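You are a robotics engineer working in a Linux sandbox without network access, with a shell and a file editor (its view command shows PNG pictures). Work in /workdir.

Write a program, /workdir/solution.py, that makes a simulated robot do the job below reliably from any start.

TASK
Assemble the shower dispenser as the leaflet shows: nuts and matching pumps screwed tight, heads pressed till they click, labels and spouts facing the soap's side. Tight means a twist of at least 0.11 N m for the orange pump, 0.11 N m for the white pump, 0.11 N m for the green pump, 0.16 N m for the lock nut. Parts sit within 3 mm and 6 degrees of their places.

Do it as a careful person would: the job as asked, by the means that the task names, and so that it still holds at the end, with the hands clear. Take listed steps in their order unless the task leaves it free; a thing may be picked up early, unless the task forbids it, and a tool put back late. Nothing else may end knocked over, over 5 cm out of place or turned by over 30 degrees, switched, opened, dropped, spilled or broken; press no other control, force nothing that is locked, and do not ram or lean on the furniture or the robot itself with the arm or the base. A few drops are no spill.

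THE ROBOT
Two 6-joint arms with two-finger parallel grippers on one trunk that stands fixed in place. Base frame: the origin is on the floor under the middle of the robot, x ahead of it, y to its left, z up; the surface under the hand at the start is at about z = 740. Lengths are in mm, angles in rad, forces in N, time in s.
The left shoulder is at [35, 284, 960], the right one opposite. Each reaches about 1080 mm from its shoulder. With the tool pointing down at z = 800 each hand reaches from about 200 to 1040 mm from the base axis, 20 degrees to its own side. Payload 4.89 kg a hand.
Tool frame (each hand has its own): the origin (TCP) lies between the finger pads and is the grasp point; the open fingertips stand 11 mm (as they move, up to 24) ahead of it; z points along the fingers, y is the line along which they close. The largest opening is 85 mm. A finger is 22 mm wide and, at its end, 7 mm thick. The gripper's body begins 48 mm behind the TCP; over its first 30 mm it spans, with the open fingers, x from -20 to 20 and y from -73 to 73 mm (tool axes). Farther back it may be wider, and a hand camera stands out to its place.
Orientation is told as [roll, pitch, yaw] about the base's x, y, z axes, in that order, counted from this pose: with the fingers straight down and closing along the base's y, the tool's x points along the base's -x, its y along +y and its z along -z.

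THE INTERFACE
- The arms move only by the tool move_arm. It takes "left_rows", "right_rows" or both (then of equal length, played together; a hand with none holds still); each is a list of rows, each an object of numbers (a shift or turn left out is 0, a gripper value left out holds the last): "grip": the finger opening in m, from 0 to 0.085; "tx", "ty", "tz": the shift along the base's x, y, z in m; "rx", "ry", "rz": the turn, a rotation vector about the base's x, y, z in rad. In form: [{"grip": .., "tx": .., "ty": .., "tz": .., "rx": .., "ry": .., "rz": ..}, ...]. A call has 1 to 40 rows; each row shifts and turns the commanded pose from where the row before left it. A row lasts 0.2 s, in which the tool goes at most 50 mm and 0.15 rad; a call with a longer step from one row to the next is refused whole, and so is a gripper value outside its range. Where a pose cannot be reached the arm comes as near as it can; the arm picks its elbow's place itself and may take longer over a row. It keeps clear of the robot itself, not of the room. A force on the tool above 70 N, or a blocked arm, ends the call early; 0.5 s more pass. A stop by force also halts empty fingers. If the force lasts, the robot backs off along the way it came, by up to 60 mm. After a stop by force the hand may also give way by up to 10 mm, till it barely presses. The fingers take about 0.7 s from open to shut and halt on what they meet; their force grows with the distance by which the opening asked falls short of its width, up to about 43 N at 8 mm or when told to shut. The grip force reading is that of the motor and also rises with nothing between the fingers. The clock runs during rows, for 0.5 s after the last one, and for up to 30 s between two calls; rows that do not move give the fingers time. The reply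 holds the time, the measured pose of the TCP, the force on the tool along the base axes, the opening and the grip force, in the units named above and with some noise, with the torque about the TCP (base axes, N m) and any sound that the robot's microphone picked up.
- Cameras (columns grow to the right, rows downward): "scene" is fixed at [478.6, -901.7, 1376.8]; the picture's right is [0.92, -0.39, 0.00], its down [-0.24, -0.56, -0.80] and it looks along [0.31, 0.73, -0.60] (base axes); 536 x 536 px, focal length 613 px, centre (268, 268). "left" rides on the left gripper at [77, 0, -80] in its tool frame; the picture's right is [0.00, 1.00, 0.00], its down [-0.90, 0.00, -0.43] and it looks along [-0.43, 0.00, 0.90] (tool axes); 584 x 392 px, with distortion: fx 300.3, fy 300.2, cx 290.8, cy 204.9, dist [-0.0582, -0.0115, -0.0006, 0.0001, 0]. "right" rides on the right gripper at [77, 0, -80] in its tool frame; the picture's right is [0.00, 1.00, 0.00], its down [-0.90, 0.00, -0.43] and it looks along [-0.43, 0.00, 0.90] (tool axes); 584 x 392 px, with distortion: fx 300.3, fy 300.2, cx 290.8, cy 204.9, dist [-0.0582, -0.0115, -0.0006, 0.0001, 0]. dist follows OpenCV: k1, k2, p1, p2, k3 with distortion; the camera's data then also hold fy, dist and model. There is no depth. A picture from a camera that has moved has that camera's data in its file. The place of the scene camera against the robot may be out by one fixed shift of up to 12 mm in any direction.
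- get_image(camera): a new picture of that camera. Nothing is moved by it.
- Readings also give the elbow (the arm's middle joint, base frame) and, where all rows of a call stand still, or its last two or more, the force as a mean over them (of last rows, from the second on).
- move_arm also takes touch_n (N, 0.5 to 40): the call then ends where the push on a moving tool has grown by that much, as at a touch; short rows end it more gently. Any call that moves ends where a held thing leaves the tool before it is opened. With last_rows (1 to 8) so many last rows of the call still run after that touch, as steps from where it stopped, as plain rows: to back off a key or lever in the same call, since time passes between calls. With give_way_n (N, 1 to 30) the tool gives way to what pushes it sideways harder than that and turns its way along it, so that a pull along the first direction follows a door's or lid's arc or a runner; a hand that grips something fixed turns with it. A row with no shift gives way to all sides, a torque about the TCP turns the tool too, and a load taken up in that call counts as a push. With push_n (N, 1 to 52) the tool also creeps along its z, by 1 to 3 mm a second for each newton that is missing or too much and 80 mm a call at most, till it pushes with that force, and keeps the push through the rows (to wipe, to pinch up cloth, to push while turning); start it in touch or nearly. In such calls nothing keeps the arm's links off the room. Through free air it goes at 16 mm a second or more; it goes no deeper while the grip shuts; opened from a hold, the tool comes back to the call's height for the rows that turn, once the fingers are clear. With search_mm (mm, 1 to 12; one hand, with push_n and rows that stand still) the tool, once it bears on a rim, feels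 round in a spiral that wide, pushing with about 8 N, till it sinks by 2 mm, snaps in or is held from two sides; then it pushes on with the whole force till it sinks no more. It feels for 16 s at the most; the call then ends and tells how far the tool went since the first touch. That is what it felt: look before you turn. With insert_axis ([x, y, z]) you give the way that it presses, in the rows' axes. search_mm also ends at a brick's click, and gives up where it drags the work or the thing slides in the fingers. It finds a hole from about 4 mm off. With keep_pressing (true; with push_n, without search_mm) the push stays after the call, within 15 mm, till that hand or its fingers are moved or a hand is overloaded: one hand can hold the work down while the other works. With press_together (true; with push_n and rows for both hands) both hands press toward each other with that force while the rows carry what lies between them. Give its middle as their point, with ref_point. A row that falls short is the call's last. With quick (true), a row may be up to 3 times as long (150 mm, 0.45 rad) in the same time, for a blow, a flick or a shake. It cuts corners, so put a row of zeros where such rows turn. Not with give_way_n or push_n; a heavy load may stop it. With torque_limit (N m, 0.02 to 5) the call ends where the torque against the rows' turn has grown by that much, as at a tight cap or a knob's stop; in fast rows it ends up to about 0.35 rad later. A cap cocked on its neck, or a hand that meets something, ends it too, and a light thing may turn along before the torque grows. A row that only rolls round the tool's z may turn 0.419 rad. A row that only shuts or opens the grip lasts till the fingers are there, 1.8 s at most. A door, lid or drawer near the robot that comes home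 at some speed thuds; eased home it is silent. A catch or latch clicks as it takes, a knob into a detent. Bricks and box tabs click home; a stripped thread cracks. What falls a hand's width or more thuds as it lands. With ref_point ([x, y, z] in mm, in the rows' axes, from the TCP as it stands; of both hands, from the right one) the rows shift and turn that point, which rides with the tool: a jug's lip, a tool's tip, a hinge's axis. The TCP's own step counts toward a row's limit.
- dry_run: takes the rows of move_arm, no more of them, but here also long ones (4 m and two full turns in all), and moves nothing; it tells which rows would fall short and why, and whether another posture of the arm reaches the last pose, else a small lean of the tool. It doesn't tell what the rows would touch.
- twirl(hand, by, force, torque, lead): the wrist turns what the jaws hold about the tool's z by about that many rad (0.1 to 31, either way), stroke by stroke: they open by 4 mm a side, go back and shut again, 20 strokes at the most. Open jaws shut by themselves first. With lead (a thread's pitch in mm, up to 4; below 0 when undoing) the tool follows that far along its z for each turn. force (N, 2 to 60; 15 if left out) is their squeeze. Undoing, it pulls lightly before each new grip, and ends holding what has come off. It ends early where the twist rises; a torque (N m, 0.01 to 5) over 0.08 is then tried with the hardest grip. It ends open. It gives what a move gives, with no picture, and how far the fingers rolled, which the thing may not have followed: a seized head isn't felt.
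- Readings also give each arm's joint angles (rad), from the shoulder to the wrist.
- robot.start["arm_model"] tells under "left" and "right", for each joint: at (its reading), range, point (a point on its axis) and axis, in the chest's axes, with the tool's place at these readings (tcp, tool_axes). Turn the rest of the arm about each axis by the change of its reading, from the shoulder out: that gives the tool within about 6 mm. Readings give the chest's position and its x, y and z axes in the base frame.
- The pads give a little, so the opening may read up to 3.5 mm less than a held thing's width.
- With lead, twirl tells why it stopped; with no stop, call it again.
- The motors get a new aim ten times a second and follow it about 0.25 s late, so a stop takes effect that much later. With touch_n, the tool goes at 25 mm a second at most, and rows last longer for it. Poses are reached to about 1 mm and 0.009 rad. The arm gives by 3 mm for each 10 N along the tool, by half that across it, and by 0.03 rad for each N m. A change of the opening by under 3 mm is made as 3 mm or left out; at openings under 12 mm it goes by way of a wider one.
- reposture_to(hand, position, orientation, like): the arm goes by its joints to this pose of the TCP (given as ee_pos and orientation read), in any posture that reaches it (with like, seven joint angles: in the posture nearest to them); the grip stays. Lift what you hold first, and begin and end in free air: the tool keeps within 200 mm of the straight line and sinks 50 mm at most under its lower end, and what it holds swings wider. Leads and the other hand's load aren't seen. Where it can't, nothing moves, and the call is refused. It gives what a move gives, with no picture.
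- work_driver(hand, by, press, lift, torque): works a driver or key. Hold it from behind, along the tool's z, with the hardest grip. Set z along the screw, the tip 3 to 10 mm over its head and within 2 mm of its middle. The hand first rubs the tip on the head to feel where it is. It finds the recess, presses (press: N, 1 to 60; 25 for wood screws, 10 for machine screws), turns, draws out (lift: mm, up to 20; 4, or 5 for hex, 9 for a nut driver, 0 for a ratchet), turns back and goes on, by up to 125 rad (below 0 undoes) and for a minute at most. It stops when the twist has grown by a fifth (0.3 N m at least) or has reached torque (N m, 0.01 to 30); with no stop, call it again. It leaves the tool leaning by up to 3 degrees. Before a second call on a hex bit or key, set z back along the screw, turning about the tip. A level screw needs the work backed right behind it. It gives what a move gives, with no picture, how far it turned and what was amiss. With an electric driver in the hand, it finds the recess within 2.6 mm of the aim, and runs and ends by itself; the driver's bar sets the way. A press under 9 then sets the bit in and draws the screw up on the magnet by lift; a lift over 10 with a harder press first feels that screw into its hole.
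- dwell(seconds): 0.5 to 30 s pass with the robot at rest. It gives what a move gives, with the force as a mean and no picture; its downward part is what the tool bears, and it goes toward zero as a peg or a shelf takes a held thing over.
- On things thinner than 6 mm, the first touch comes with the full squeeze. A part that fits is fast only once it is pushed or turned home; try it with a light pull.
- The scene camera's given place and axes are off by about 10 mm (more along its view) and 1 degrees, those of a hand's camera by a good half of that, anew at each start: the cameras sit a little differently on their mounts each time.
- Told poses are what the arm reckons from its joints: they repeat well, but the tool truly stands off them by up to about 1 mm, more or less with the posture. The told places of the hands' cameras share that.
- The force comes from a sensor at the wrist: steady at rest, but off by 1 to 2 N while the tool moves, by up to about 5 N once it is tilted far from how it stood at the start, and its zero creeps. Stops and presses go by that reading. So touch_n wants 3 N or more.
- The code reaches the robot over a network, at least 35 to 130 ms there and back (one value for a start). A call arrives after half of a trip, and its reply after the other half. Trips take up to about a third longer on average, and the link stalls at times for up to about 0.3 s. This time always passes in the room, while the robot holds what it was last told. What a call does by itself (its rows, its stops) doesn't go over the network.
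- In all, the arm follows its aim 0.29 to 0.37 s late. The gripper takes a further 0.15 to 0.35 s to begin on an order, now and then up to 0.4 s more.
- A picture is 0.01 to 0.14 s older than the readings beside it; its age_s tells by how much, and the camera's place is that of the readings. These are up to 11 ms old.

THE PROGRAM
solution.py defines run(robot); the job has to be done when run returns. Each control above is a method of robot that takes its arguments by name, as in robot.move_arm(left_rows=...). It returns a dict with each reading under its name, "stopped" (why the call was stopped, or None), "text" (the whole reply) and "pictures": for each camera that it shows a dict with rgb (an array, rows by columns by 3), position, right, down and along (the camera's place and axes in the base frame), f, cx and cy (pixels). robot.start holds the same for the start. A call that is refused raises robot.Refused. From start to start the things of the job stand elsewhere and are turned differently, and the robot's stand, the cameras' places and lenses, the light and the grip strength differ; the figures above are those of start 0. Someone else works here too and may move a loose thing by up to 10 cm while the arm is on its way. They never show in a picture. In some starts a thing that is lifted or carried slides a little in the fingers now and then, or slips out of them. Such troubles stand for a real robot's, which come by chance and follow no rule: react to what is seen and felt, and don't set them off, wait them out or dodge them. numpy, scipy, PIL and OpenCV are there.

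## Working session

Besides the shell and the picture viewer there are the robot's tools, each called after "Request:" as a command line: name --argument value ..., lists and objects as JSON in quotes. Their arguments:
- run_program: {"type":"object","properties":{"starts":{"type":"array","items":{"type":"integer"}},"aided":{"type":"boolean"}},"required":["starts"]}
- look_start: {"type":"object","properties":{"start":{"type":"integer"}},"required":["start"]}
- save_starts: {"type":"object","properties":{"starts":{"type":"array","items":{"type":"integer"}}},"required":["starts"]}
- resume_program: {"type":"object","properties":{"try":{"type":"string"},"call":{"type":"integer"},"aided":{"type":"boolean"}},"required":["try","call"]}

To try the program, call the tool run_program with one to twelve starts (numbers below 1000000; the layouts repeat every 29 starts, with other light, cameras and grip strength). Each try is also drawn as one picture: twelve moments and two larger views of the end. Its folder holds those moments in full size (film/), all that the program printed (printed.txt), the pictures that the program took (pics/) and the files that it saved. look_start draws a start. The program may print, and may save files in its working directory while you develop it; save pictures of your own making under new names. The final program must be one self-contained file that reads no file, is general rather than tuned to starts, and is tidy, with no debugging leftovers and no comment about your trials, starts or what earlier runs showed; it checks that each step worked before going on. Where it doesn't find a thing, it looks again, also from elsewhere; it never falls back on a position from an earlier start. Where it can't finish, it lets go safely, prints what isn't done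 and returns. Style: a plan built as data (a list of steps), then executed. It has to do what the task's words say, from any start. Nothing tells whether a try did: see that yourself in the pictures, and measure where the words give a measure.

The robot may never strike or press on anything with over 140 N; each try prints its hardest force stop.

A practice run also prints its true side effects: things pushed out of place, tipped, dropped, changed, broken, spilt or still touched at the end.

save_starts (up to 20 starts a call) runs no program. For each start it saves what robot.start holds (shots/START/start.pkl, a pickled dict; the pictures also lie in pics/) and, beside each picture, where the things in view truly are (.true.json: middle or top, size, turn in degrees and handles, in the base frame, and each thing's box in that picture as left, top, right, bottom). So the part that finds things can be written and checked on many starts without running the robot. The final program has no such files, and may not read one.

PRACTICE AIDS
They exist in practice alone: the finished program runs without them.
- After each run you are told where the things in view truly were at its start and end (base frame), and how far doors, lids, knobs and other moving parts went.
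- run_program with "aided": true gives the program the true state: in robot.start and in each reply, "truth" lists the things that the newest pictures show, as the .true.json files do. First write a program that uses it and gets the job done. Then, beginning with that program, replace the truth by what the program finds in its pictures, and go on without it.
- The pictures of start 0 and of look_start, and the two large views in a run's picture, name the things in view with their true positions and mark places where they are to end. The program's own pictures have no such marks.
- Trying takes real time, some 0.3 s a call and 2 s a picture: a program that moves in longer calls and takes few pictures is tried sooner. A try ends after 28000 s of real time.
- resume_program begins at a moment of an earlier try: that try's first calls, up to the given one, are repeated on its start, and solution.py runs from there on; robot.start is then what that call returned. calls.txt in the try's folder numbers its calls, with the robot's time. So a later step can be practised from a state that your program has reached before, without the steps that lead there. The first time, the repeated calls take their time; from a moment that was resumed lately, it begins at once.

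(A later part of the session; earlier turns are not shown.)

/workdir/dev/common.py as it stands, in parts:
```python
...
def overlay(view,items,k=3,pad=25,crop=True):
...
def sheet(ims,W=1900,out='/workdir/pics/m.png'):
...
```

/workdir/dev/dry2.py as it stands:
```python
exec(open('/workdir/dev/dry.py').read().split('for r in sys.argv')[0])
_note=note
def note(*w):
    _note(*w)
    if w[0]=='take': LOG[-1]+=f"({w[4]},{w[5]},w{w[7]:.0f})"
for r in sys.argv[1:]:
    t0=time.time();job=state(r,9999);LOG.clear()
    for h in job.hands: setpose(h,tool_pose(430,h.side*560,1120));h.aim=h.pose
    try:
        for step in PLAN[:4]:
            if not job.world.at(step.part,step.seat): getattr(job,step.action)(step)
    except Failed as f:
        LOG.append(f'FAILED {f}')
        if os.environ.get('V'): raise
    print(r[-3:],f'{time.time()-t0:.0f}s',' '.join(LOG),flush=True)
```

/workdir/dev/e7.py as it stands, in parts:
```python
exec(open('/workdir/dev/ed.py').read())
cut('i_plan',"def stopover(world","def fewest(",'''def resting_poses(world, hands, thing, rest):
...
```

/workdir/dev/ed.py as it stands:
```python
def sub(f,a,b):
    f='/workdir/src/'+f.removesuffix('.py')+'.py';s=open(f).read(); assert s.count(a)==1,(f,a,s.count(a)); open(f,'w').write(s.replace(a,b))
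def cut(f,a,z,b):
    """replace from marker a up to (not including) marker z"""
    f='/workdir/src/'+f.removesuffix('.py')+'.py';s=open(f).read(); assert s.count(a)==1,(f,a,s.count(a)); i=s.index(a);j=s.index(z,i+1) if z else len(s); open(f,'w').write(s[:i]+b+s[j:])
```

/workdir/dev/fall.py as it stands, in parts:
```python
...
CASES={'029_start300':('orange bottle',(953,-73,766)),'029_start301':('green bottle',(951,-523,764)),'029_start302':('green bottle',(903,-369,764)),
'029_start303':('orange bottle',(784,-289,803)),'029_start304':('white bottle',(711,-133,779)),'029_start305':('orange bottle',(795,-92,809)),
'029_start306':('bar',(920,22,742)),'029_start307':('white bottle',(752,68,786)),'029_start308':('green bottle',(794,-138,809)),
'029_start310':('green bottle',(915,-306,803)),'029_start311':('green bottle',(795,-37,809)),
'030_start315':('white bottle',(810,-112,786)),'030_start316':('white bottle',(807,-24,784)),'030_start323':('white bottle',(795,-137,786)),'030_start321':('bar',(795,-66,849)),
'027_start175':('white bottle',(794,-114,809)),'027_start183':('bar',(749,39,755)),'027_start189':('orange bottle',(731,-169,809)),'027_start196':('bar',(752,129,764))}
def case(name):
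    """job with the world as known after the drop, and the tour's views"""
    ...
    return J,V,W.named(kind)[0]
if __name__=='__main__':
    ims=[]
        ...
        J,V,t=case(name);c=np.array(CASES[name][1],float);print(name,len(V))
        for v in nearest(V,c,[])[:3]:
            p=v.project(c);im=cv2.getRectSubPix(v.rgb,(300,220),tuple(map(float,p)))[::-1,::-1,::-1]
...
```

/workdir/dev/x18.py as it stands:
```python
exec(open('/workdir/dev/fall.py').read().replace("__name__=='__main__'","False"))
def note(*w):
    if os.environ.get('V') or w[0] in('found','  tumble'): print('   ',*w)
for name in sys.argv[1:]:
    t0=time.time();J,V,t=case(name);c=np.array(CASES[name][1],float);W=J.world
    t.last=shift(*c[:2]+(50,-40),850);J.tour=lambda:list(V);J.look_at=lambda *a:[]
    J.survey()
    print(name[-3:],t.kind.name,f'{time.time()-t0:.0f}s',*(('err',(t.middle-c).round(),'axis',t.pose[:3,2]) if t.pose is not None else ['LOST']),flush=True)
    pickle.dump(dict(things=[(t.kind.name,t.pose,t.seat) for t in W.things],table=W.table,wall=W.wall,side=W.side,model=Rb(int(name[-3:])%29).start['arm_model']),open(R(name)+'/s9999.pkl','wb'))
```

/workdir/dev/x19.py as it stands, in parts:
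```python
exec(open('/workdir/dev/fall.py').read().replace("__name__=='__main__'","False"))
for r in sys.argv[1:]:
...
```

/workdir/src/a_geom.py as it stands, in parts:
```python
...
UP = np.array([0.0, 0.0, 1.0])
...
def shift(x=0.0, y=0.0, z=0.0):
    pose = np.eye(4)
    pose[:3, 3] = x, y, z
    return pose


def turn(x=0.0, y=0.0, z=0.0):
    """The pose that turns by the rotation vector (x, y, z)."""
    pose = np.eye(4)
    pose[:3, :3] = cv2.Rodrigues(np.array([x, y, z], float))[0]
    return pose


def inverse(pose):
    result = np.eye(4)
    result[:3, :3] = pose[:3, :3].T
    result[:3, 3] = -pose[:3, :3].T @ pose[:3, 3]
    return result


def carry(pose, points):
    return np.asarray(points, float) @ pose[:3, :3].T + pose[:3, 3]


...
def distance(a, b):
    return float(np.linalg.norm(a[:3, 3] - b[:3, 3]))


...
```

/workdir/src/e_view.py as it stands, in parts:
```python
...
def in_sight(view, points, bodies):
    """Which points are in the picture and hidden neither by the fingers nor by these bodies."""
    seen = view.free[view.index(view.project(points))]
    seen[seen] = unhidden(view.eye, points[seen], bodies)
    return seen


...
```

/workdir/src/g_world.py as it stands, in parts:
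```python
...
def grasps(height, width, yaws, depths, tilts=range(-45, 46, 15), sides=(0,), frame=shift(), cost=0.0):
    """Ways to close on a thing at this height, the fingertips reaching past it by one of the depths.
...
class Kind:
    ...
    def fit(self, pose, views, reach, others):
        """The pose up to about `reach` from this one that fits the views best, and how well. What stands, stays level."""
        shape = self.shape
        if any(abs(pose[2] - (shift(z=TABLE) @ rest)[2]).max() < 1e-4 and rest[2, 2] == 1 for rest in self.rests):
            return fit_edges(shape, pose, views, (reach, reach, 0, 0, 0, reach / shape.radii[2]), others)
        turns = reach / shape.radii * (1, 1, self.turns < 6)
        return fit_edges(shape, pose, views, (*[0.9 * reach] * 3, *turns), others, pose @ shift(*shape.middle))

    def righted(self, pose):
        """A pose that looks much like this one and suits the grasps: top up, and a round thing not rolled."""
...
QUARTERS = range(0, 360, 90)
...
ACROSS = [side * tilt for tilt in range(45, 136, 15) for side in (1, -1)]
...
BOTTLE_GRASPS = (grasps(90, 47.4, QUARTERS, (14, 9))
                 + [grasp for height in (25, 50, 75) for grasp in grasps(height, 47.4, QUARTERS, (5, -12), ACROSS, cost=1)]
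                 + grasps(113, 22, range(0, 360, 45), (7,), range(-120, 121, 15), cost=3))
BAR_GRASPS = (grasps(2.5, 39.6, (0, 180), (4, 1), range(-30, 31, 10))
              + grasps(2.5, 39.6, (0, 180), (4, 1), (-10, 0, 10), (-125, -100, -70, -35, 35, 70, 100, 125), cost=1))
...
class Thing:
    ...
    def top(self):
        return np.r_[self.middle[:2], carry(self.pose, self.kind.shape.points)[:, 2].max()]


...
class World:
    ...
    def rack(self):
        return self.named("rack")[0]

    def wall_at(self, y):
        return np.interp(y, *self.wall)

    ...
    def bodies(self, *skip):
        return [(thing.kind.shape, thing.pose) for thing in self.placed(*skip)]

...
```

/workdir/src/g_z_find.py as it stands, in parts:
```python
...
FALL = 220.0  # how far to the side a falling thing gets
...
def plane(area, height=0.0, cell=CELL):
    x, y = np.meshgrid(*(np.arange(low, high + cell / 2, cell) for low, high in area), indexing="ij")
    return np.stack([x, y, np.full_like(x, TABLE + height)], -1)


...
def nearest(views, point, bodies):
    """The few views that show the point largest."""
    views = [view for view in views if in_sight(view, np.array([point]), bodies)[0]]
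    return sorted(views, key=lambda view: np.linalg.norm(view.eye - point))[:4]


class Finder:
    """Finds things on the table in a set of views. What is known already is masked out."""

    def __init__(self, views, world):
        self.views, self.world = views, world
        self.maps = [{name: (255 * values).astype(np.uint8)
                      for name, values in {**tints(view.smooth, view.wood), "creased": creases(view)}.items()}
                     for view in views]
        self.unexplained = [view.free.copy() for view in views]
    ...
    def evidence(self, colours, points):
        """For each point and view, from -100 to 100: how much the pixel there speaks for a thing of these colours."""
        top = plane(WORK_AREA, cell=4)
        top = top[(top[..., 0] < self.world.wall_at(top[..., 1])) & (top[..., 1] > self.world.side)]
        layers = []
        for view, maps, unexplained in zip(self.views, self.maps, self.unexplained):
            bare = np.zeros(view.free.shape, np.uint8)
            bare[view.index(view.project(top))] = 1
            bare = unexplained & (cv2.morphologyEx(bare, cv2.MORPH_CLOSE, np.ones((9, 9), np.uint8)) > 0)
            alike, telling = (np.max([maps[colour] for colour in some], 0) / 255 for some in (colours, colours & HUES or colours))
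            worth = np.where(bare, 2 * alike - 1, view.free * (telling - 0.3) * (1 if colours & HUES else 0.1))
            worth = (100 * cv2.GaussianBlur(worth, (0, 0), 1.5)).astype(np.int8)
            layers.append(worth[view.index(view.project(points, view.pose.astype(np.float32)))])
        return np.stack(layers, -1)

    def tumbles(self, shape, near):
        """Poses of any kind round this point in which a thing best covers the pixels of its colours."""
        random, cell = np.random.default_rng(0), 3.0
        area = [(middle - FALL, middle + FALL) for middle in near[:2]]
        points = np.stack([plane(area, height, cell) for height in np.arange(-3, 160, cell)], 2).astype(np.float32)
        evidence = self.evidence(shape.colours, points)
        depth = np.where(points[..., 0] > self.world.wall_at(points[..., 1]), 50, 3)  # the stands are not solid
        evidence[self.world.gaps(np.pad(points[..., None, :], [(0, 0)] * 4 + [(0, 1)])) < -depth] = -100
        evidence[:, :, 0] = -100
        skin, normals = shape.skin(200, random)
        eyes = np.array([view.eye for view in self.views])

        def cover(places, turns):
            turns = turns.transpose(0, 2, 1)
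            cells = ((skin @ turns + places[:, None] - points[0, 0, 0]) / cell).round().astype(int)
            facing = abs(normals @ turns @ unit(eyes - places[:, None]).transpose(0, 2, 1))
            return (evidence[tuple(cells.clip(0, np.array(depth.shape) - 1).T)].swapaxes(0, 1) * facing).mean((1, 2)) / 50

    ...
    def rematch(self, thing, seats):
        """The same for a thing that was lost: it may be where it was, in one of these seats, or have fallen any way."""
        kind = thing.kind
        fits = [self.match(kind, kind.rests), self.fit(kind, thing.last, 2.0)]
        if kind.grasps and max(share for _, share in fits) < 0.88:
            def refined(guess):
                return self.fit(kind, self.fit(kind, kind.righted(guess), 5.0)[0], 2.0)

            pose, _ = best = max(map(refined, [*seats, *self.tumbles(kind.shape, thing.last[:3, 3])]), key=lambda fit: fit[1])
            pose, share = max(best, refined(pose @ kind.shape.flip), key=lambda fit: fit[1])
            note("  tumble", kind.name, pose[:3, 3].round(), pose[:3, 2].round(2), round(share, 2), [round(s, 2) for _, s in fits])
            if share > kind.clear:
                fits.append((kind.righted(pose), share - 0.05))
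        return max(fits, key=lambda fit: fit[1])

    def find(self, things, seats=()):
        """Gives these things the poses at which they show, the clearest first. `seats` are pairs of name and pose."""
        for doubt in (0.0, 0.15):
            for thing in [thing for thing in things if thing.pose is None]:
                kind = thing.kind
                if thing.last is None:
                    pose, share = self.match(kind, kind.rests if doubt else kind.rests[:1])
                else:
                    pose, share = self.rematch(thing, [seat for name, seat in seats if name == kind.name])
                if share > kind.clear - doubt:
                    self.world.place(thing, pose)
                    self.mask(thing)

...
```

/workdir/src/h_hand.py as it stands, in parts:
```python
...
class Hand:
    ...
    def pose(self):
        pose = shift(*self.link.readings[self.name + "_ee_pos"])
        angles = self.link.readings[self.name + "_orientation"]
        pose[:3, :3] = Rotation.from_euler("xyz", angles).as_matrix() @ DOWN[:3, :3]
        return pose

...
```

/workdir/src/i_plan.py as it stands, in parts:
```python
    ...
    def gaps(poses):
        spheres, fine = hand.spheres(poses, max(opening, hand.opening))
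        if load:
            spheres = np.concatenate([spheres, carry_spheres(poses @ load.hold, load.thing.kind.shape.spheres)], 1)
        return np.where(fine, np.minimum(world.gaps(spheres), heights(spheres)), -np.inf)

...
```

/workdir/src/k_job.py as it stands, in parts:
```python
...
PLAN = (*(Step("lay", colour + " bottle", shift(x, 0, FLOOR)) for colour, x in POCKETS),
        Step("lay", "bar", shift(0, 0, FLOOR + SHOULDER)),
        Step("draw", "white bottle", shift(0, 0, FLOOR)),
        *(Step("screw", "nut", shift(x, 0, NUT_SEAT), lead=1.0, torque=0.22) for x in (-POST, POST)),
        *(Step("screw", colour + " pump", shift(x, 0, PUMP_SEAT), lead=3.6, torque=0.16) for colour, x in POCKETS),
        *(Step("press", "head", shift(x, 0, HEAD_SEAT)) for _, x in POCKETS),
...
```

```bash
cd /workdir; export OMP_NUM_THREADS=1 OPENBLAS_NUM_THREADS=1; cat > dev/x20.py <<'E'
exec(open('/workdir/dev/fall.py').read().replace("__name__=='__main__'","False"))
ims=[]
for name in sys.argv[1:]:
    J,V,t=case(name);W=J.world;c=np.array(CASES[name][1],float);F=Finder(V,W);k=t.kind
    if k.name=='bar': g=W.rack.pose@PLAN[3].seat
    else:
        g=W.rack.pose@turn(y=-np.pi/2);g[:3,3]=0;g=shift(*c)@g@shift(z=-63)
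    for gg in (g,k.righted(g)):
        p,s=F.fit(k,gg,5.);p2,s2=F.fit(k,p,2.);print(name,carry(p2,k.shape.middle),p2[:3,2],s,s2,(inverse(W.rack.pose)@p2)[:3,3])
    T=F.tumbles(k.shape,c+(30,-40,0))
    for p in T: print('   ',carry(p,k.shape.middle).round(),p[:3,2])
    for v in nearest(V,carry(g,k.shape.middle),W.bodies()):
        ims.append(cv2.resize(overlay(v,[(k.shape,p2)]),None,fx=.8,fy=.8))
    print(len(nearest(V,carry(g,k.shape.middle),W.bodies())))
sheet(ims)
E
grep -n "def overlay" -A14 dev/*.py | head -40; python dev/x20.py 030_start316 030_start323 030_start321
```

```text
dev/common.py:7:def overlay(view,items,k=3,pad=25,crop=True):
dev/common.py-8-    im=cv2.resize(view.rgb[:,:,::-1],None,fx=k,fy=k,interpolation=cv2.INTER_CUBIC);allp=[]
dev/common.py-9-    for shape,pose in items:
dev/common.py-10-        p,d=trace(view,shape,pose,2.5);s=in_sight(view,p,items);uv=view.project(p[s]);allp.append(uv)
dev/common.py-11-        for u in (uv+0.5)*k-0.5: cv2.circle(im,tuple((u*8).round().astype(int)),6,(255,0,255),-1,cv2.LINE_AA,3)
dev/common.py-12-    uv=np.vstack(allp)
dev/common.py-13-    if crop and len(uv):
dev/common.py-14-        a=np.maximum(uv.min(0)-pad/2,0).astype(int)*k;b=(uv.max(0)+pad/2).astype(int)*k
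dev/common.py-15-        im=im[a[1]:b[1],a[0]:b[0]]
dev/common.py-16-    return im[::-1,::-1]
dev/common.py-17-def sheet(ims,W=1900,out='/workdir/pics/m.png'):
dev/common.py-18-    rows=[];cur=[];w=0
dev/common.py-19-    for im in ims:
dev/common.py-20-        if w+im.shape[1]>W and cur: rows.append(cur);cur=[];w=0
dev/common.py-21-        cur.append(im[:,:W]);w+=im.shape[1]
030_start316 [807.59 -24.77 784.73] [ 0.07  0.97 -0.24] 0.8575063613231552 0.883248730964467 [76.74 -0.17 60.01]
030_start316 [807.59 -24.77 784.73] [ 0.07  0.97 -0.24] 0.8575063613231552 0.883248730964467 [76.74 -0.17 60.01]
    [1005. -189.  765.] [-0.01 -1.    0.05]
    [1006. -163.  765.] [-0.    1.    0.01]
    [1007. -187.  765.] [ 0.06 -1.   -0.05]
    [1004. -165.  766.] [ 0.04  1.   -0.  ]
    [1002. -156.  767.] [-0.    1.    0.02]
    [1005. -171.  767.] [-0.05  1.    0.07]
    [1005. -170.  764.] [-0.03 -1.   -0.01]
    [1003. -163.  768.] [-0.04  1.    0.07]
    [1001. -177.  768.] [-0.03 -1.    0.05]
    [1004. -185.  766.] [-0.04  1.   -0.02]
    [1003. -181.  767.] [-0.11 -0.99  0.08]
    [1001. -173.  770.] [-0.13 -0.98  0.12]
    [1002. -165.  771.] [-0.11  0.98  0.14]
    [1005. -149.  766.] [0.03 1.   0.03]
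4
030_start323 [ 795.08 -137.21  787.24] [-0.02  1.   -0.01] 0.8457831325301205 0.8481927710843373 [84.64  1.7  47.6 ]
030_start323 [ 795.08 -137.21  787.24] [-0.02  1.   -0.01] 0.8457831325301205 0.8481927710843373 [84.64  1.7  47.6 ]
    [1017.   98.  765.] [-0.03  1.   -0.04]
    [1019.   95.  771.] [0.02 1.   0.01]
    [1017.  108.  768.] [-0.02 -1.    0.  ]
    [1017.   99.  769.] [-0.05 -1.   -0.06]
    [1018.   91.  769.] [-0.02  0.98 -0.19]
    [1018.   79.  771.] [ 0.01 -0.99  0.13]
    [1018.  144.  766.] [-0.01 -1.    0.  ]
    [1018.  102.  771.] [-0.    0.99 -0.1 ]
    [1017.  103.  776.] [-0.03 -0.99  0.15]
    [1017.   84.  776.] [-0.01 -0.97  0.22]
    [1018.   85.  770.] [ 0.05  0.96 -0.27]
    [1017.  118.  775.] [-0.02 -0.98  0.19]
    [1018.   69.  767.] [-0.01  0.99 -0.14]
    [1016.   96.  774.] [-0.04 -0.99  0.1 ]
4
030_start321 [795.35 -64.76 848.5 ] [0. 0. 1.] 0.0 0.0 [  0.   0. 106.]
030_start321 [795.35 -64.76 848.5 ] [0. 0. 1.] 0.0 0.0 [  0.   0. 106.]
    [1019.  -20.  790.] [ 0.99 -0.03  0.11]
    [1009.   19.  814.] [0.98 0.06 0.19]
    [1017.  -27.  793.] [ 0.99 -0.11 -0.02]
    [1025.    9.  781.] [-0.99  0.06 -0.08]
    [1012.   64.  826.] [-1.    0.06 -0.03]
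    [991. -26. 860.] [0.85 0.28 0.44]
    [1134.   13.  893.] [-0.32 -0.3  -0.9 ]
    [823. -71. 780.] [-1.   -0.02  0.1 ]
    [1042. -145.  927.] [0.89 0.06 0.46]
    [1067.  -77.  907.] [-0.57 -0.26 -0.78]
    [804. -65. 866.] [ 0.9  -0.02  0.44]
    [824. -79. 803.] [ 0.98 -0.04  0.21]
    [772. -42. 830.] [-1.    0.06  0.02]
    [784.  48. 880.] [ 0.82 -0.57  0.03]
0
```

```bash
cd /workdir; export OMP_NUM_THREADS=1 OPENBLAS_NUM_THREADS=1; ls dev; grep -n "nearest(" src/*.py; cat dev/ed.py; cat dev/all.sh; cat dev/dry.py
```

```text
aided.py
all.sh
ba0.py
ba1.py
base0.py
both.sh
cal005.pkl
cal007.pkl
cam.py
common.py
drop.py
dry.py
dry2.py
e1.py
e2.py
e3.py
e4.py
e5.py
e6.py
e7.py
ed.py
fall.py
fing.py
fing2.py
g2.py
gather.py
inhand.py
last_good.py
lg.sh
lib.py
log.py
meas.py
mkdrop.sh
mont.py
mosaic.py
offline.py
ortho.py
ov_bar.pkl
ov_bottle.pkl
ov_dish.pkl
ov_head.pkl
ov_holder.pkl
ov_nut.pkl
ov_pump.pkl
ov_rack.pkl
ov_soap.pkl
res.sh
show.py
t1.py
t1.txt
t2.py
t3.py
tcal.py
tfind.py
tkin.py
tplan.py
truth.py
tsph.py
tune.py
tunelib.py
x1.py
x10.py
x11.py
x12.py
x13.py
x14.py
x15.py
x16.py
x17.py
x18.py
x19.py
x2.py
x20.py
x3.py
x4.py
x5.py
x6.py
x7.py
x8.py
x9.py
src/g_z_find.py:47:def nearest(views, point, bodies):
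src/g_z_find.py:168:        return kind.fit(pose, nearest(self.views, carry(pose, kind.shape.middle), bodies), reach, bodies)
src/k_job.py:87:            pose, share = thing.kind.fit(thing.pose, nearest(views, thing.middle, others), 2.0, others)
def sub(f,a,b):
    f='/workdir/src/'+f.removesuffix('.py')+'.py';s=open(f).read(); assert s.count(a)==1,(f,a,s.count(a)); open(f,'w').write(s.replace(a,b))
def cut(f,a,z,b):
    """replace from marker a up to (not including) marker z"""
    f='/workdir/src/'+f.removesuffix('.py')+'.py';s=open(f).read(); assert s.count(a)==1,(f,a,s.count(a)); i=s.index(a);j=s.index(z,i+1) if z else len(s); open(f,'w').write(s[:i]+b+s[j:])
#!/bin/bash
# usage: all.sh script ; runs it on all survey folders, two at a time
export OMP_NUM_THREADS=1 OPENBLAS_NUM_THREADS=1; cd /workdir
L=($(ls runs | grep -E '^0(19|20|21)_' | sort -t t -k3 -n))
python $1 ${L[@]:0:15} > /tmp/a.txt 2>&1 & python $1 ${L[@]:15} > /tmp/b.txt 2>&1; wait; cat /tmp/a.txt /tmp/b.txt
exec(open('/workdir/dev/offline.py').read())
LOG=[]
def note(*w):
    if os.environ.get('V'): print(*w)
    if w[0]=='take': LOG.append(f"{w[1].replace('orange','o').replace('white','w').replace('green','g').replace(' bottle','B').replace(' pump','P')}:{w[2][0]}")
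    if w[0]=='pull' and w[1]: LOG.append(f'PULL{w[1]}')
def setpose(h,P):
    h.link.readings[h.name+'_ee_pos']=P[:3,3].copy();h.link.readings[h.name+'_orientation']=Rotation.from_matrix(P[:3,:3]@DOWN[:3,:3].T).as_euler('xyz')
def rows(self,rows,**o):
    for r in rows:
        assert np.linalg.norm([r.get(k,0) for k in('tx','ty','tz')])<0.05 and np.linalg.norm([r.get(k,0) for k in('rx','ry','rz')])<0.15,r
        if 'grip' in r: self.link.readings[self.name+'_gripper_width']=r['grip']*1000+(10 if len(rows)==1 and sys._getframe(2).f_code.co_name=='close_in' else 0)
    if not self.arm.joints(self.aim)[1][0]: LOG.append('UNREACH')
    setpose(self,self.aim);return {'stopped':None,'heard':'snap'}
Hand.rows=rows
Hand.look=lambda s:None
Load.seen=lambda s,v,g:(g,1.0)
Lookout.measure=lambda *a:None
fit_edges=lambda s,p,*a:(p,1.0)
label_evidence=lambda *a:np.ones(4)
def twirl(self,*a):
    P=[self.aim@turn(z=t) for t in np.arange(0,6.28,0.2)];th=[t for t in job.world.placed() if t.seat is not None or t is job.world.rack]
    g=job.world.gaps(self.spheres(P,self.opening+8)[0],*th).min()
    if g<10: LOG.append(f'TWIRL{g:.0f}')
    return "torque"
Hand.twirl=twirl
_la=Lookout.look_at
def la(s,*a):
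    r=_la(s,*a)
    if not r: LOG.append('NOVIEW')
    return r
Lookout.look_at=la
for r in sys.argv[1:]:
    t0=time.time();run_=R(r);n=int(run_.split('start')[-1])%29;job=Job(Rb(n));job.world=saved_world(run_);job.world.side=job.world.rack.pose[1,3]-533;LOG.clear()
    try:
        job.make_room();LOG.append('|')
        for step in PLAN: getattr(job,step.action)(step)
        for h in job.hands: job.park(h)
    except Failed as f:
        LOG.append(f'FAILED {f}')
        if os.environ.get('V'): raise
    print(n,f'{time.time()-t0:.0f}s',' '.join(LOG),flush=True)
```

```bash
cd /workdir; export OMP_NUM_THREADS=1 OPENBLAS_NUM_THREADS=1; cat > dev/x21.py <<'E'
exec(open('/workdir/dev/fall.py').read().replace("__name__=='__main__'","False"))
ims=[]
for name in sys.argv[1:]:
    J,V,t=case(name);W=J.world;c=np.array(CASES[name][1],float);F=Finder(V,W);k=t.kind
    area=[(m-300,m+300) for m in c[:2]]
    for h in (15,45,90):
        pts=plane(area,h,2.0).astype(np.float32);e=F.evidence(k.shape.colours,pts).mean(-1)
        im=cv2.applyColorMap((128+e*2.5).clip(0,255).astype(np.uint8),cv2.COLORMAP_JET)
        im[abs(pts[...,0]-W.wall_at(pts[...,1]))<1.1]=255
        ims.append(im[::-1,::-1])
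    ims.append(cv2.resize(nearest(V,np.array([1000,c[1],750.]),[])[1].rgb[::-1,::-1,::-1],None,fx=.75,fy=.75))
    ims.append(cv2.resize(nearest(V,np.array([1000,c[1],750.]),[])[3].rgb[::-1,::-1,::-1],None,fx=.75,fy=.75))
sheet(ims)
E
python dev/x21.py 030_start316 030_start323 030_start321
```

```text
(no output)
```

View /workdir/pics/m.png

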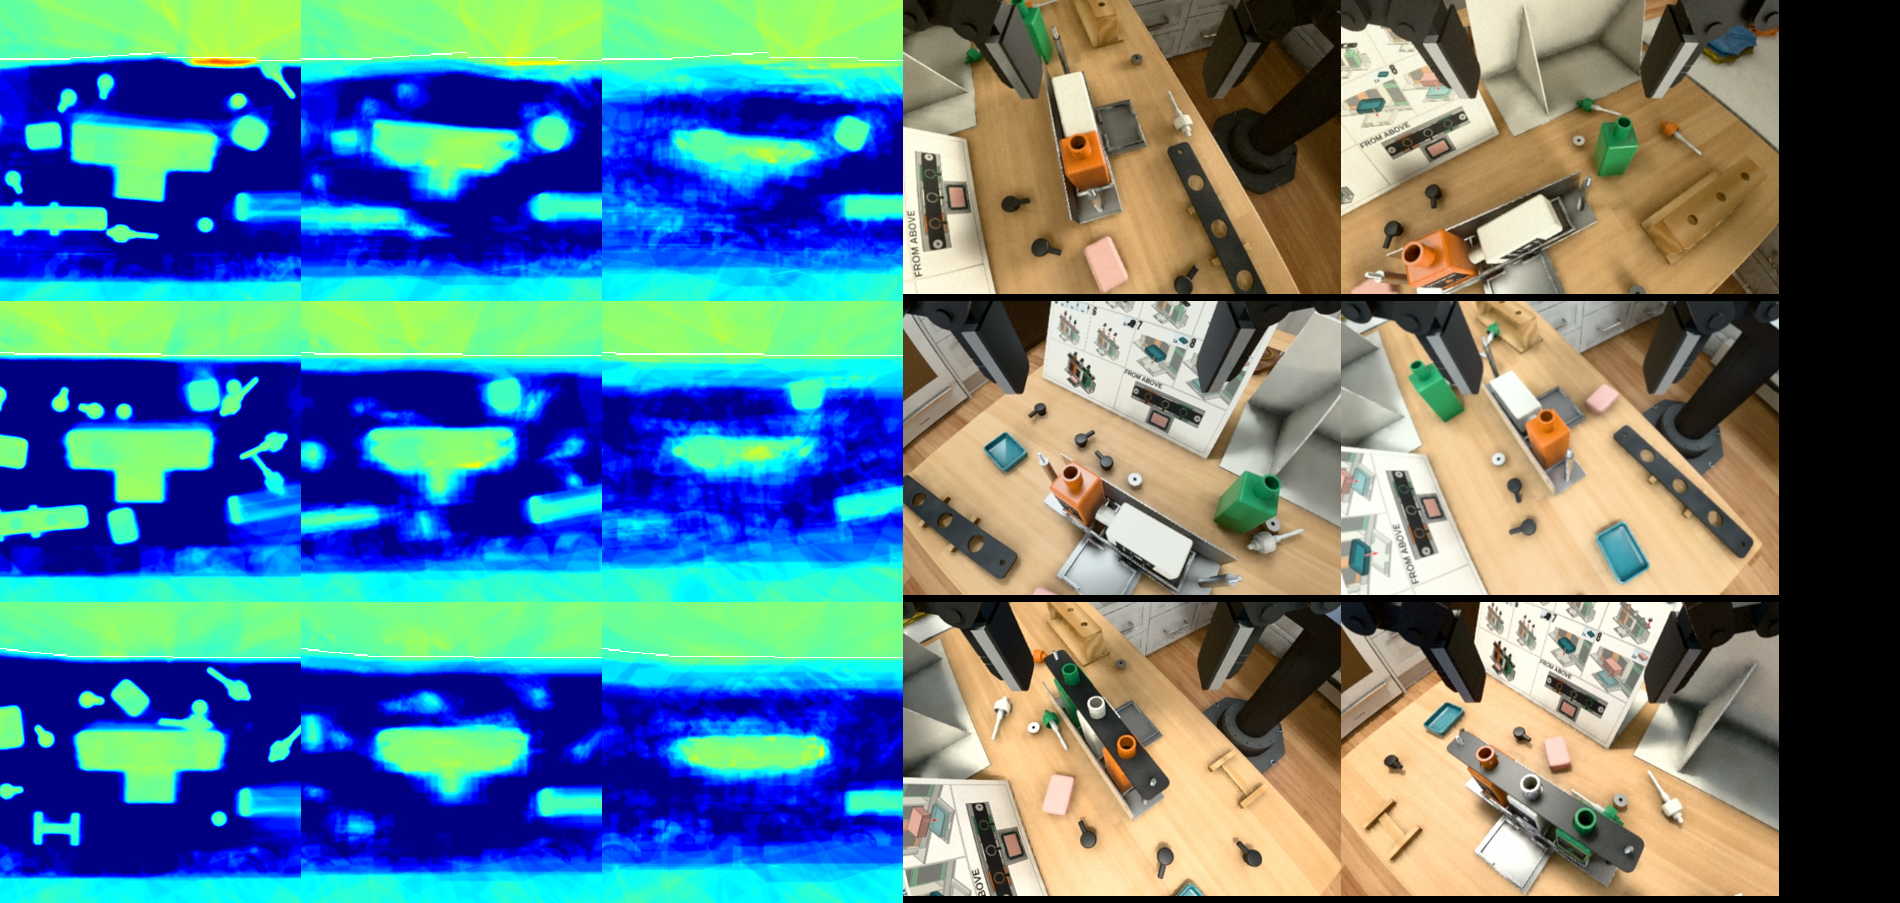

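```bash
cd /workdir; export OMP_NUM_THREADS=1 OPENBLAS_NUM_THREADS=1; cat > dev/e8.py <<'E'
exec(open('/workdir/dev/ed.py').read())
cut('g_z_find','def nearest(','class Finder','''def nearest(views, shape, pose, bodies):
    """The few views that show a thing at this pose largest."""
    middle, points = carry(pose, shape.middle), carry(pose, shape.points[::len(shape.points) // 23 + 1])
    views = [view for view in views if in_sight(view, points, bodies).mean() > 0.45]
    return sorted(views, key=lambda view: np.linalg.norm(view.eye - middle))[:4]


''')
sub('g_z_find','nearest(self.views, carry(pose, kind.shape.middle), bodies)','nearest(self.views, kind.shape, pose, bodies)')
sub('k_job','nearest(views, thing.middle, others)','nearest(views, thing.kind.shape, thing.pose, others)')
sub('g_z_find','''        depth = np.where(points[..., 0] > self.world.wall_at(points[..., 1]), 50, 3)  # the stands are not solid
        evidence[self.world.gaps(np.pad(points[..., None, :], [(0, 0)] * 4 + [(0, 1)])) < -depth] = -100
''','''        behind = points[..., 0] > self.world.wall_at(points[..., 1]) - 10  # the stands are pale, and not solid
        evidence[behind] -= 15
        evidence[self.world.gaps(np.pad(points[..., None, :], [(0, 0)] * 4 + [(0, 1)])) < np.where(behind, -50, -3)] = -100
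''')
sub('g_z_find','np.array(depth.shape) - 1','np.array(behind.shape) - 1')
sub('g_z_find','''self.world.wall_at(top[..., 1])) & (top''','''self.world.wall_at(top[..., 1]) - 10) & (top''')
sub('g_world','''                 + grasps(113, 22,''','''                 + [grasp for height in (25, 50, 75)
                    for grasp in grasps(height, 51, [q + side for q in QUARTERS for side in (25, -25)], (-5,), ACROSS, cost=4)]
                 + grasps(113, 22,''')
E
python dev/e8.py; sed -i 's/for v in nearest(V,c,\[\])\[:3\]/for v in sorted([v for v in V if in_sight(v,c[None],[])[0]],key=lambda v:np.linalg.norm(v.eye-c))[:3]/' dev/fall.py
cat > dev/both.sh <<'E'
#!/bin/bash
export OMP_NUM_THREADS=1 OPENBLAS_NUM_THREADS=1; cd /workdir
python $1 030_start31{5,6} 029_start30{0,1,2,3,4,5,6,7} > /tmp/a.txt 2>&1 &  python $1 030_start32{1,3} 029_start308 029_start31{0,1} 027_start1{75,83,89,96} > /tmp/b.txt 2>&1; wait; cat /tmp/a.txt /tmp/b.txt
E
dev/both.sh dev/x18.py | grep -v "found"
```

```text
      tumble white bottle [ 815. -175.  789.] [-0.09  1.   -0.02] 0.91 [0.62, 0.32]
315 white bottle 22s err [-1. -0.  2.] axis [-0.09  1.   -0.02]
      tumble white bottle [801. -85. 802.] [ 0.08  0.96 -0.27] 0.82 [0.53, 0.32]
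316 white bottle 22s err [-0. -1.  1.] axis [ 0.08  0.96 -0.27]
      tumble orange bottle [892. -60. 767.] [ 0.98 -0.2   0.  ] 0.88 [0.87, 0.24]
300 orange bottle 24s err [ 1. -0.  1.] axis [ 0.98 -0.2   0.  ]
301 green bottle 8s err [-0. -0. -0.] axis [ 0.97 -0.24  0.01]
302 green bottle 8s err [1. 1. 0.] axis [ 0.96  0.29 -0.  ]
      tumble orange bottle [ 783. -289.  740.] [ 0. -0.  1.] 0.89 [0.88, 0.23]
303 orange bottle 21s err [-0.  0.  0.] axis [0. 0. 1.]
      tumble white bottle [ 765. -166.  787.] [-0.86  0.5  -0.11] 0.88 [0.42, 0.26]
304 white bottle 20s err [-0. -1.  1.] axis [-0.86  0.5  -0.11]
      tumble orange bottle [795. -91. 746.] [-0. -0.  1.] 0.81 [0.37, 0.37]
305 orange bottle 22s err [0. 0. 0.] axis [-0. -0.  1.]
306 bar 6s err [ 0. -1.  0.] axis [0. 0. 1.]
      tumble white bottle [747. 130. 791.] [ 0.03 -1.    0.01] 0.67 [0.44, 0.28]
      tumble white bottle [747. 130. 791.] [ 0.03 -1.    0.01] 0.67 [0.44, 0.28]
      tumble white bottle [748. 130. 784.] [ 0.02 -0.99  0.1 ] 0.78 [0.38, 0.34]
307 white bottle 69s err [-3. -0.  4.] axis [ 0.02 -0.99  0.1 ]
      tumble bar [795. -65. 846.] [ 0.01 -0.    1.  ] 0.88 [0.5, 0.32]
321 bar 20s err [ 0.  1. -1.] axis [ 0.01 -0.    1.  ]
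      tumble white bottle [ 799. -199.  780.] [-0.13  0.97  0.21] 0.56 [0.62, 0.25]
      tumble white bottle [ 799. -199.  780.] [-0.13  0.97  0.21] 0.56 [0.62, 0.25]
323 white bottle 40s err [-270. -461.  -18.] axis [-1.    0.01  0.  ]
      tumble green bottle [ 795. -139.  746.] [-0.01  0.01  1.  ] 0.86 [0.42, 0.33]
308 green bottle 21s err [ 1. -0.  0.] axis [-0.01  0.01  1.  ]
310 green bottle 8s err [-0. -0.  0.] axis [0. 0. 1.]
      tumble green bottle [795. -36. 746.] [ 0.   -0.01  1.  ] 0.84 [0.48, 0.41]
311 green bottle 20s err [-0.  0. -0.] axis [ 0.   -0.01  1.  ]
      tumble white bottle [ 795. -114.  746.] [-0.01  0.    1.  ] 0.92 [0.38, 0.29]
175 white bottle 21s err [ 1. -0. -0.] axis [-0.01  0.    1.  ]
      tumble bar [749.  39. 753.] [0.01 0.08 1.  ] 0.79 [0.52, 0.21]
183 bar 21s err [-0.  0.  0.] axis [0.01 0.08 1.  ]
      tumble orange bottle [ 731. -169.  746.] [0. 0. 1.] 0.83 [0.41, 0.32]
189 orange bottle 21s err [0. 0. 0.] axis [0. 0. 1.]
      tumble bar [753. 130. 761.] [-0.04 -0.    1.  ] 0.9 [0.46, 0.17]
196 bar 21s err [ 1.  1. -0.] axis [-0.04 -0.    1.  ]
```

```bash
cd /workdir; export OMP_NUM_THREADS=1 OPENBLAS_NUM_THREADS=1; cat src/a_geom.py | sed -n 1,92p
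```

```text
"""Assembles the shower dispenser of the leaflet with two arms and their hand cameras.

Lengths are in mm, angles in rad, forces in N. A pose is a 4 x 4 matrix in the base frame.
"""
import itertools
from dataclasses import dataclass, replace
from functools import partial

import cv2
import numpy as np
from scipy import ndimage
from scipy.optimize import least_squares
from scipy.spatial import ConvexHull
from scipy.spatial.transform import Rotation

HANDS = ("left", "right")
TABLE = 740.0
OPEN = 85.0
UP = np.array([0.0, 0.0, 1.0])


class Failed(Exception):
    """A step did not work."""


# ---------------------------------------------------------------- poses

def shift(x=0.0, y=0.0, z=0.0):
    pose = np.eye(4)
    pose[:3, 3] = x, y, z
    return pose


def turn(x=0.0, y=0.0, z=0.0):
    """The pose that turns by the rotation vector (x, y, z)."""
    pose = np.eye(4)
    pose[:3, :3] = cv2.Rodrigues(np.array([x, y, z], float))[0]
    return pose


def inverse(pose):
    result = np.eye(4)
    result[:3, :3] = pose[:3, :3].T
    result[:3, 3] = -pose[:3, :3].T @ pose[:3, 3]
    return result


def carry(pose, points):
    return np.asarray(points, float) @ pose[:3, :3].T + pose[:3, 3]


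def carry_spheres(poses, spheres):
    """The spheres (x, y, z, radius) at each of these poses."""
    poses = np.asarray(poses).reshape(-1, 4, 4)
    centres = spheres[:, :3] @ poses[:, :3, :3].transpose(0, 2, 1) + poses[:, None, :3, 3]
    return np.concatenate([centres, np.broadcast_to(spheres[:, 3:], (*centres.shape[:2], 1))], 2)


def rotation_between(start, end):
    return Rotation.from_matrix(end[:3, :3] @ start[:3, :3].T).as_rotvec()


def distance(a, b):
    return float(np.linalg.norm(a[:3, 3] - b[:3, 3]))


def yaw_of(pose):
    return float(np.arctan2(pose[1, 0], pose[0, 0]))


def wrap(angle):
    return (angle + np.pi) % (2 * np.pi) - np.pi


def unit(vectors):
    vectors = np.asarray(vectors, float)
    return vectors / np.maximum(np.linalg.norm(vectors, axis=-1, keepdims=True), 1e-9)


def between(start, end, share):
    pose = turn(*rotation_between(start, end) * share) @ start
    pose[:3, 3] = start[:3, 3] + (end - start)[:3, 3] * share
    return pose


def line(start, end, step=20.0, angle=0.1):
    """Poses along the straight line from start (left out) to end."""
    count = int(max(distance(start, end) / step, np.linalg.norm(rotation_between(start, end)) / angle)) + 1
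    return [between(start, end, number / count) for number in range(1, count + 1)]


DOWN = turn(y=np.pi)  # the tool at orientation [0, 0, 0]
```

```bash
cd /workdir; export OMP_NUM_THREADS=1 OPENBLAS_NUM_THREADS=1; cat > dev/e9.py <<'E'
exec(open('/workdir/dev/ed.py').read())
sub('a_geom','''def line(start''','''def levelled(pose, middle):
    """The pose turned about this point of its frame till the axis that is most nearly upright is so."""
    axis = pose[:3, abs(pose[2, :3]).argmax()]
    pivot = carry(pose, middle)
    return shift(*pivot) @ turn(*np.cross(axis * np.sign(axis[2]), UP)) @ shift(*-pivot) @ pose


def line(start''')
sub('g_z_find','''            pose, _ = best = max(map(refined, [*seats, *self.tumbles(kind.shape, thing.last[:3, 3])]), key=lambda fit: fit[1])
''','''            tumbles = self.tumbles(kind.shape, thing.last[:3, 3])
            guesses = [*seats, *tumbles, *(levelled(pose, kind.shape.middle) for pose in tumbles)]
            pose, _ = best = max(map(refined, guesses), key=lambda fit: fit[1])
''')
sub('g_z_find','''                if share > kind.clear - doubt:
''','''                if share > kind.clear or share > kind.clear - doubt and (thing.last is None or distance(pose, thing.last) < FALL):
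''')
E
python dev/e9.py; (python dev/x18.py 029_start307 030_start316 > /tmp/a.txt 2>&1 & python dev/x18.py 030_start323 029_start304 > /tmp/b.txt 2>&1; wait; cat /tmp/a.txt /tmp/b.txt); dev/both.sh dev/dry2.py
```

```text
      tumble white bottle [750. 131. 788.] [ 0.05 -1.   -0.01] 0.81 [0.44, 0.28]
    found white bottle (array([749.6, 131. , 787.7]), 3)
307 white bottle 25s err [1. 0. 1.] axis [ 0.05 -1.   -0.01]
      tumble white bottle [803. -86. 798.] [ 0.07  0.97 -0.21] 0.85 [0.53, 0.32]
    found white bottle (array([802.9, -86. , 798.4]), 176)
316 white bottle 26s err [ 1. -1.  1.] axis [ 0.07  0.97 -0.21]
      tumble white bottle [ 794. -116.  790.] [ 0.03 -1.   -0.03] 0.61 [0.62, 0.25]
      tumble white bottle [ 794. -116.  790.] [ 0.03 -1.   -0.03] 0.61 [0.62, 0.25]
      tumble white bottle [ 795. -200.  789.] [-0.01  1.   -0.03] 0.89 [0.61, 0.25]
    found white bottle (array([ 794.5, -200.4,  789. ]), -180)
323 white bottle 82s err [-1. -0.  1.] axis [-0.01  1.   -0.03]
      tumble white bottle [ 765. -166.  787.] [-0.86  0.5  -0.11] 0.88 [0.42, 0.26]
    found white bottle (array([ 765. , -165.9,  787.5]), 148)
304 white bottle 24s err [-0. -1.  1.] axis [-0.86  0.5  -0.11]
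315 7s wB:r(0.39,0.44,w51) wB:r(0.79,0.79,w47) wB:r(0.0,0.0,w47) gB:r(0.0,0.0,w47) bar:r(0.0,0.0,w40)
316 6s wB:r(0.05,0.26,w47) wB:l(0.79,0.79,w47) wB:r(0.0,0.0,w47) gB:r(0.0,0.0,w47) bar:r(0.0,0.0,w40)
300 8s oB:r(0.29,0.26,w47) oB:l(0.79,0.79,w47) oB:r(0.0,0.0,w47) wB:r(0.0,0.0,w47) gB:r(0.0,0.0,w47) bar:r(0.0,0.0,w40)
301 5s gB:r(0.01,0.0,w47) gB:r(1.05,0.52,w47) bar:r(0.0,0.0,w40)
302 6s gB:r(0.03,0.0,w47) gB:r(0.79,0.79,w47) gB:r(0.0,0.0,w47) bar:r(0.0,0.0,w40)
303 3s oB:r(0.0,0.0,w47) wB:r(0.0,0.0,w47) gB:r(0.0,0.0,w47) bar:r(0.0,0.0,w40)
304 4s wB:l(0.9,0.79,w47) wB:r(0.0,0.0,w47) gB:r(0.0,0.0,w47) bar:r(0.0,0.0,w40)
305 3s oB:l(0.0,0.0,w47) wB:r(0.0,0.0,w47) gB:r(0.0,0.0,w47) bar:r(0.0,0.0,w40)
306 1s bar:l(0.0,0.0,w40) bar:r(0.0,0.0,w40)
307 4s wB:r(0.69,1.05,w51) wB:l(0.0,0.0,w47) gB:r(0.0,0.0,w47) NOVIEW bar:l(0.0,0.0,w40)
321 1s bar:l(0.01,0.0,w40)
323 6s wB:l(0.29,0.44,w51) wB:l(0.79,0.79,w47) wB:r(0.0,0.0,w47) gB:r(0.0,0.0,w47) bar:r(0.0,0.0,w40)
308 1s gB:r(0.01,0.0,w47) bar:r(0.0,0.0,w40)
310 1s gB:r(0.0,0.0,w47) bar:r(0.0,0.0,w40)
311 1s gB:l(0.01,0.0,w47) bar:r(0.0,0.0,w40)
175 2s wB:r(0.01,0.0,w47) gB:r(0.0,0.0,w47) bar:r(0.0,0.0,w40)
183 1s bar:l(0.25,0.17,w40) bar:r(0.0,0.0,w40)
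189 3s oB:l(0.0,0.0,w47) wB:r(0.0,0.0,w47) gB:r(0.0,0.0,w47) bar:r(0.0,0.0,w40)
196 1s bar:l(0.17,0.17,w40) bar:r(0.0,0.0,w40)
```

```bash
cd /workdir; tail -22 runs/030_start323/calls.txt | cut -c1-260; tail -12 runs/030_start323/printed.txt | cut -c1-200; cat src/b_kin.py
```

```text
128 287.0 s move_arm
129 287.1 s get_image
130 290.4 s move_arm
131 290.5 s get_image
132 294.0 s move_arm
133 294.1 s get_image
134 297.4 s move_arm
135 297.4 s get_image
136 300.6 s move_arm
137 300.6 s get_image
138 303.8 s move_arm
139 303.8 s get_image
140 339.3 s move_arm
141 343.8 s move_arm
142 343.9 s get_image
143 353.9 s move_arm
144 356.9 s move_arm
145 357.0 s get_image
146 360.9 s move_arm
147 361.0 s get_image
148 362.6 s move_arm
149 364.7 s move_arm
  File "solution.py", line 1537, in survey
    world, views = self.world, self.tour()
                               ~~~~~~~~~^^
  File "solution.py", line 1528, in tour
    wood = table_colour(own)
  File "solution.py", line 867, in table_colour
    pixels = 1 + np.vstack([view.smooth[at][view.free[at]] for view in views for at in [view.index(view.project(points))]])
                 ~~~~~~~~~^^^^^^^^^^^^^^^^^^^^^^^^^^^^^^^^^^^^^^^^^^^^^^^^^^^^^^^^^^^^^^^^^^^^^^^^^^^^^^^^^^^^^^^^^^^^^^^^^
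    return _nx.concatenate(arrs, 0, dtype=dtype, casting=casting)
           ~~~~~~~~~~~~~~~^^^^^^^^^^^^^^^^^^^^^^^^^^^^^^^^^^^^^^^
ValueError: need at least one array to concatenate


# ---------------------------------------------------------------- the arms' kinematics

class Kinematics:
    """One arm with its elbow up. Its joints: heading, shoulder, elbow, pitch, swing, roll."""

    def __init__(self, model, chest):
        points = np.array(model["point"]) + chest
        lateral = unit(model["axis"][1])
        self.base = points[0]
        self.offset = (points[5] - points[0]) @ lateral
        self.upper_offset = (points[1] - points[0]) @ lateral
        self.fore_offset = (points[3] - points[0]) @ lateral
        self.upper = np.linalg.norm(np.cross(points[3] - points[1], lateral))
        self.fore = np.linalg.norm(np.cross(points[4] - points[3], lateral))
        wrist = np.array(model["axis"][5])
        self.link = abs((points[6] - points[5]) @ wrist)
        self.hand = np.linalg.norm(np.cross(np.array(model["tcp"]) + chest - points[5], wrist))
        self.roll_limit = model["range"][6][1] - 0.08

    def joints(self, poses):
        """Joint angles for a stack of tool poses, and which poses are well within reach."""
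        poses = np.asarray(poses).reshape(-1, 4, 4)
        along = poses[:, :3, 2]
        wrist = poses[:, :3, 3] - self.hand * along - self.base
        radius = np.sqrt(np.maximum(wrist[:, 0] ** 2 + wrist[:, 1] ** 2 - self.offset ** 2, 1.0))
        heading = np.arctan2(wrist[:, 1], wrist[:, 0]) - np.arctan2(self.offset, radius)
        forward, lateral = self._plane(heading)
        link = unit(np.cross(along, lateral))
        pitch = np.arctan2(link[:, 2], (link * forward).sum(1))
        swing = np.arcsin(np.clip((along * lateral).sum(1), -1, 1))
        out, up = radius - self.link * np.cos(pitch), wrist[:, 2] - self.link * np.sin(pitch)
        cosine = (out ** 2 + up ** 2 - self.upper ** 2 - self.fore ** 2) / (2 * self.upper * self.fore)
        elbow = np.arccos(np.clip(cosine, -1, 1))
        shoulder = np.arctan2(out, up) - np.arctan2(self.fore * np.sin(elbow),
                                                    self.upper + self.fore * np.cos(elbow))
        roll = np.arctan2((poses[:, :3, 1] * link).sum(1), -(poses[:, :3, 0] * link).sum(1))
        fine = ((elbow > 0.22) & (elbow < 2.65) & (abs(swing) < 1.15) & (abs(roll) < self.roll_limit)
                & (pitch > -1.0) & (pitch < 1.5))
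        return np.stack([heading, shoulder, elbow, pitch, swing, roll], 1), fine

    def poses(self, joints):
        return self._chain(joints)[0]

    def within_reach(self, pose):
        """The pose, rolled back and drawn toward the arm's base as far as it takes."""
        roll = self.joints(pose)[0][0, 5]
        pose = pose @ turn(z=np.clip(roll, 0.02 - self.roll_limit, self.roll_limit - 0.02) - roll)
        inward = unit((self.base - pose[:3, 3]) * (1, 1, 0))
        tries = [shift(*inward * step) @ pose for step in range(0, 200, 4)]
        return tries[self.joints(tries)[1].argmax()]

    def sweep(self, start, end):
        """Poses from start (left out) to end, a row apart, along which all joints turn evenly."""
        ends = self.joints([start, end])[0]
        path = self.poses(np.linspace(*ends, 41))
        moves = np.linalg.norm(np.diff(path[:, :3, 3], axis=0), axis=1)
        turns = [np.linalg.norm(rotation_between(a, b)) for a, b in zip(path, path[1:])]
        count = int(np.ceil(40 * max(moves.max() / 40, max(turns) / 0.135)))
        return list(self.poses(np.linspace(*ends, max(count, 1) + 1))[1:-1]) + [end]

    def bulk(self, joints):
        """Spheres that cover the arm from shoulder to flange: centres per posture, and radii."""
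        _, ends = self._chain(joints)
        centres, radii = [], []
        for start, end, radius, count in ends:
            for share in np.linspace(0, 1, count):
                centres.append(start + (end - start) * share)
                radii.append(radius)
        return np.stack(centres, 1), np.array(radii)

    @staticmethod
    def _plane(heading):
        cos, sin, zero = np.cos(heading), np.sin(heading), np.zeros_like(heading)
        return np.stack([cos, sin, zero], 1), np.stack([-sin, cos, zero], 1)

    def _chain(self, joints):
        heading, shoulder, elbow, pitch, swing, roll = np.asarray(joints).reshape(-1, 6).T
        forward, lateral = self._plane(heading)

        def sloped(angle):
            return forward * np.sin(angle)[:, None] + UP * np.cos(angle)[:, None]

        knee = self.base + self.upper * sloped(shoulder)
        tip = knee + self.fore * sloped(shoulder + elbow)
        link = sloped(np.pi / 2 - pitch)
        wrist = tip + self.offset * lateral + self.link * link
        along = np.cross(lateral, link) * np.cos(swing)[:, None] + lateral * np.sin(swing)[:, None]
        side = np.cross(link, along)
        poses = np.tile(np.eye(4), (len(heading), 1, 1))
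        poses[:, :3, 1] = side * np.cos(roll)[:, None] + link * np.sin(roll)[:, None]
        poses[:, :3, 2] = along
        poses[:, :3, 0] = np.cross(poses[:, :3, 1], along)
        poses[:, :3, 3] = wrist + self.hand * along
        inward = np.sign(self.offset) * lateral
        upper, fore, outer = (lateral * o for o in (self.upper_offset, self.fore_offset, self.offset))
        return poses, [(self.base + upper, knee + upper, 62, 7), (knee + fore, tip + fore, 48, 8),
                       (tip + fore - 25 * inward, tip + outer, 46, 4),
                       (tip + outer - 25 * link, wrist, 46, 4), (wrist - 25 * along, wrist + 100 * along, 45, 5)]
```

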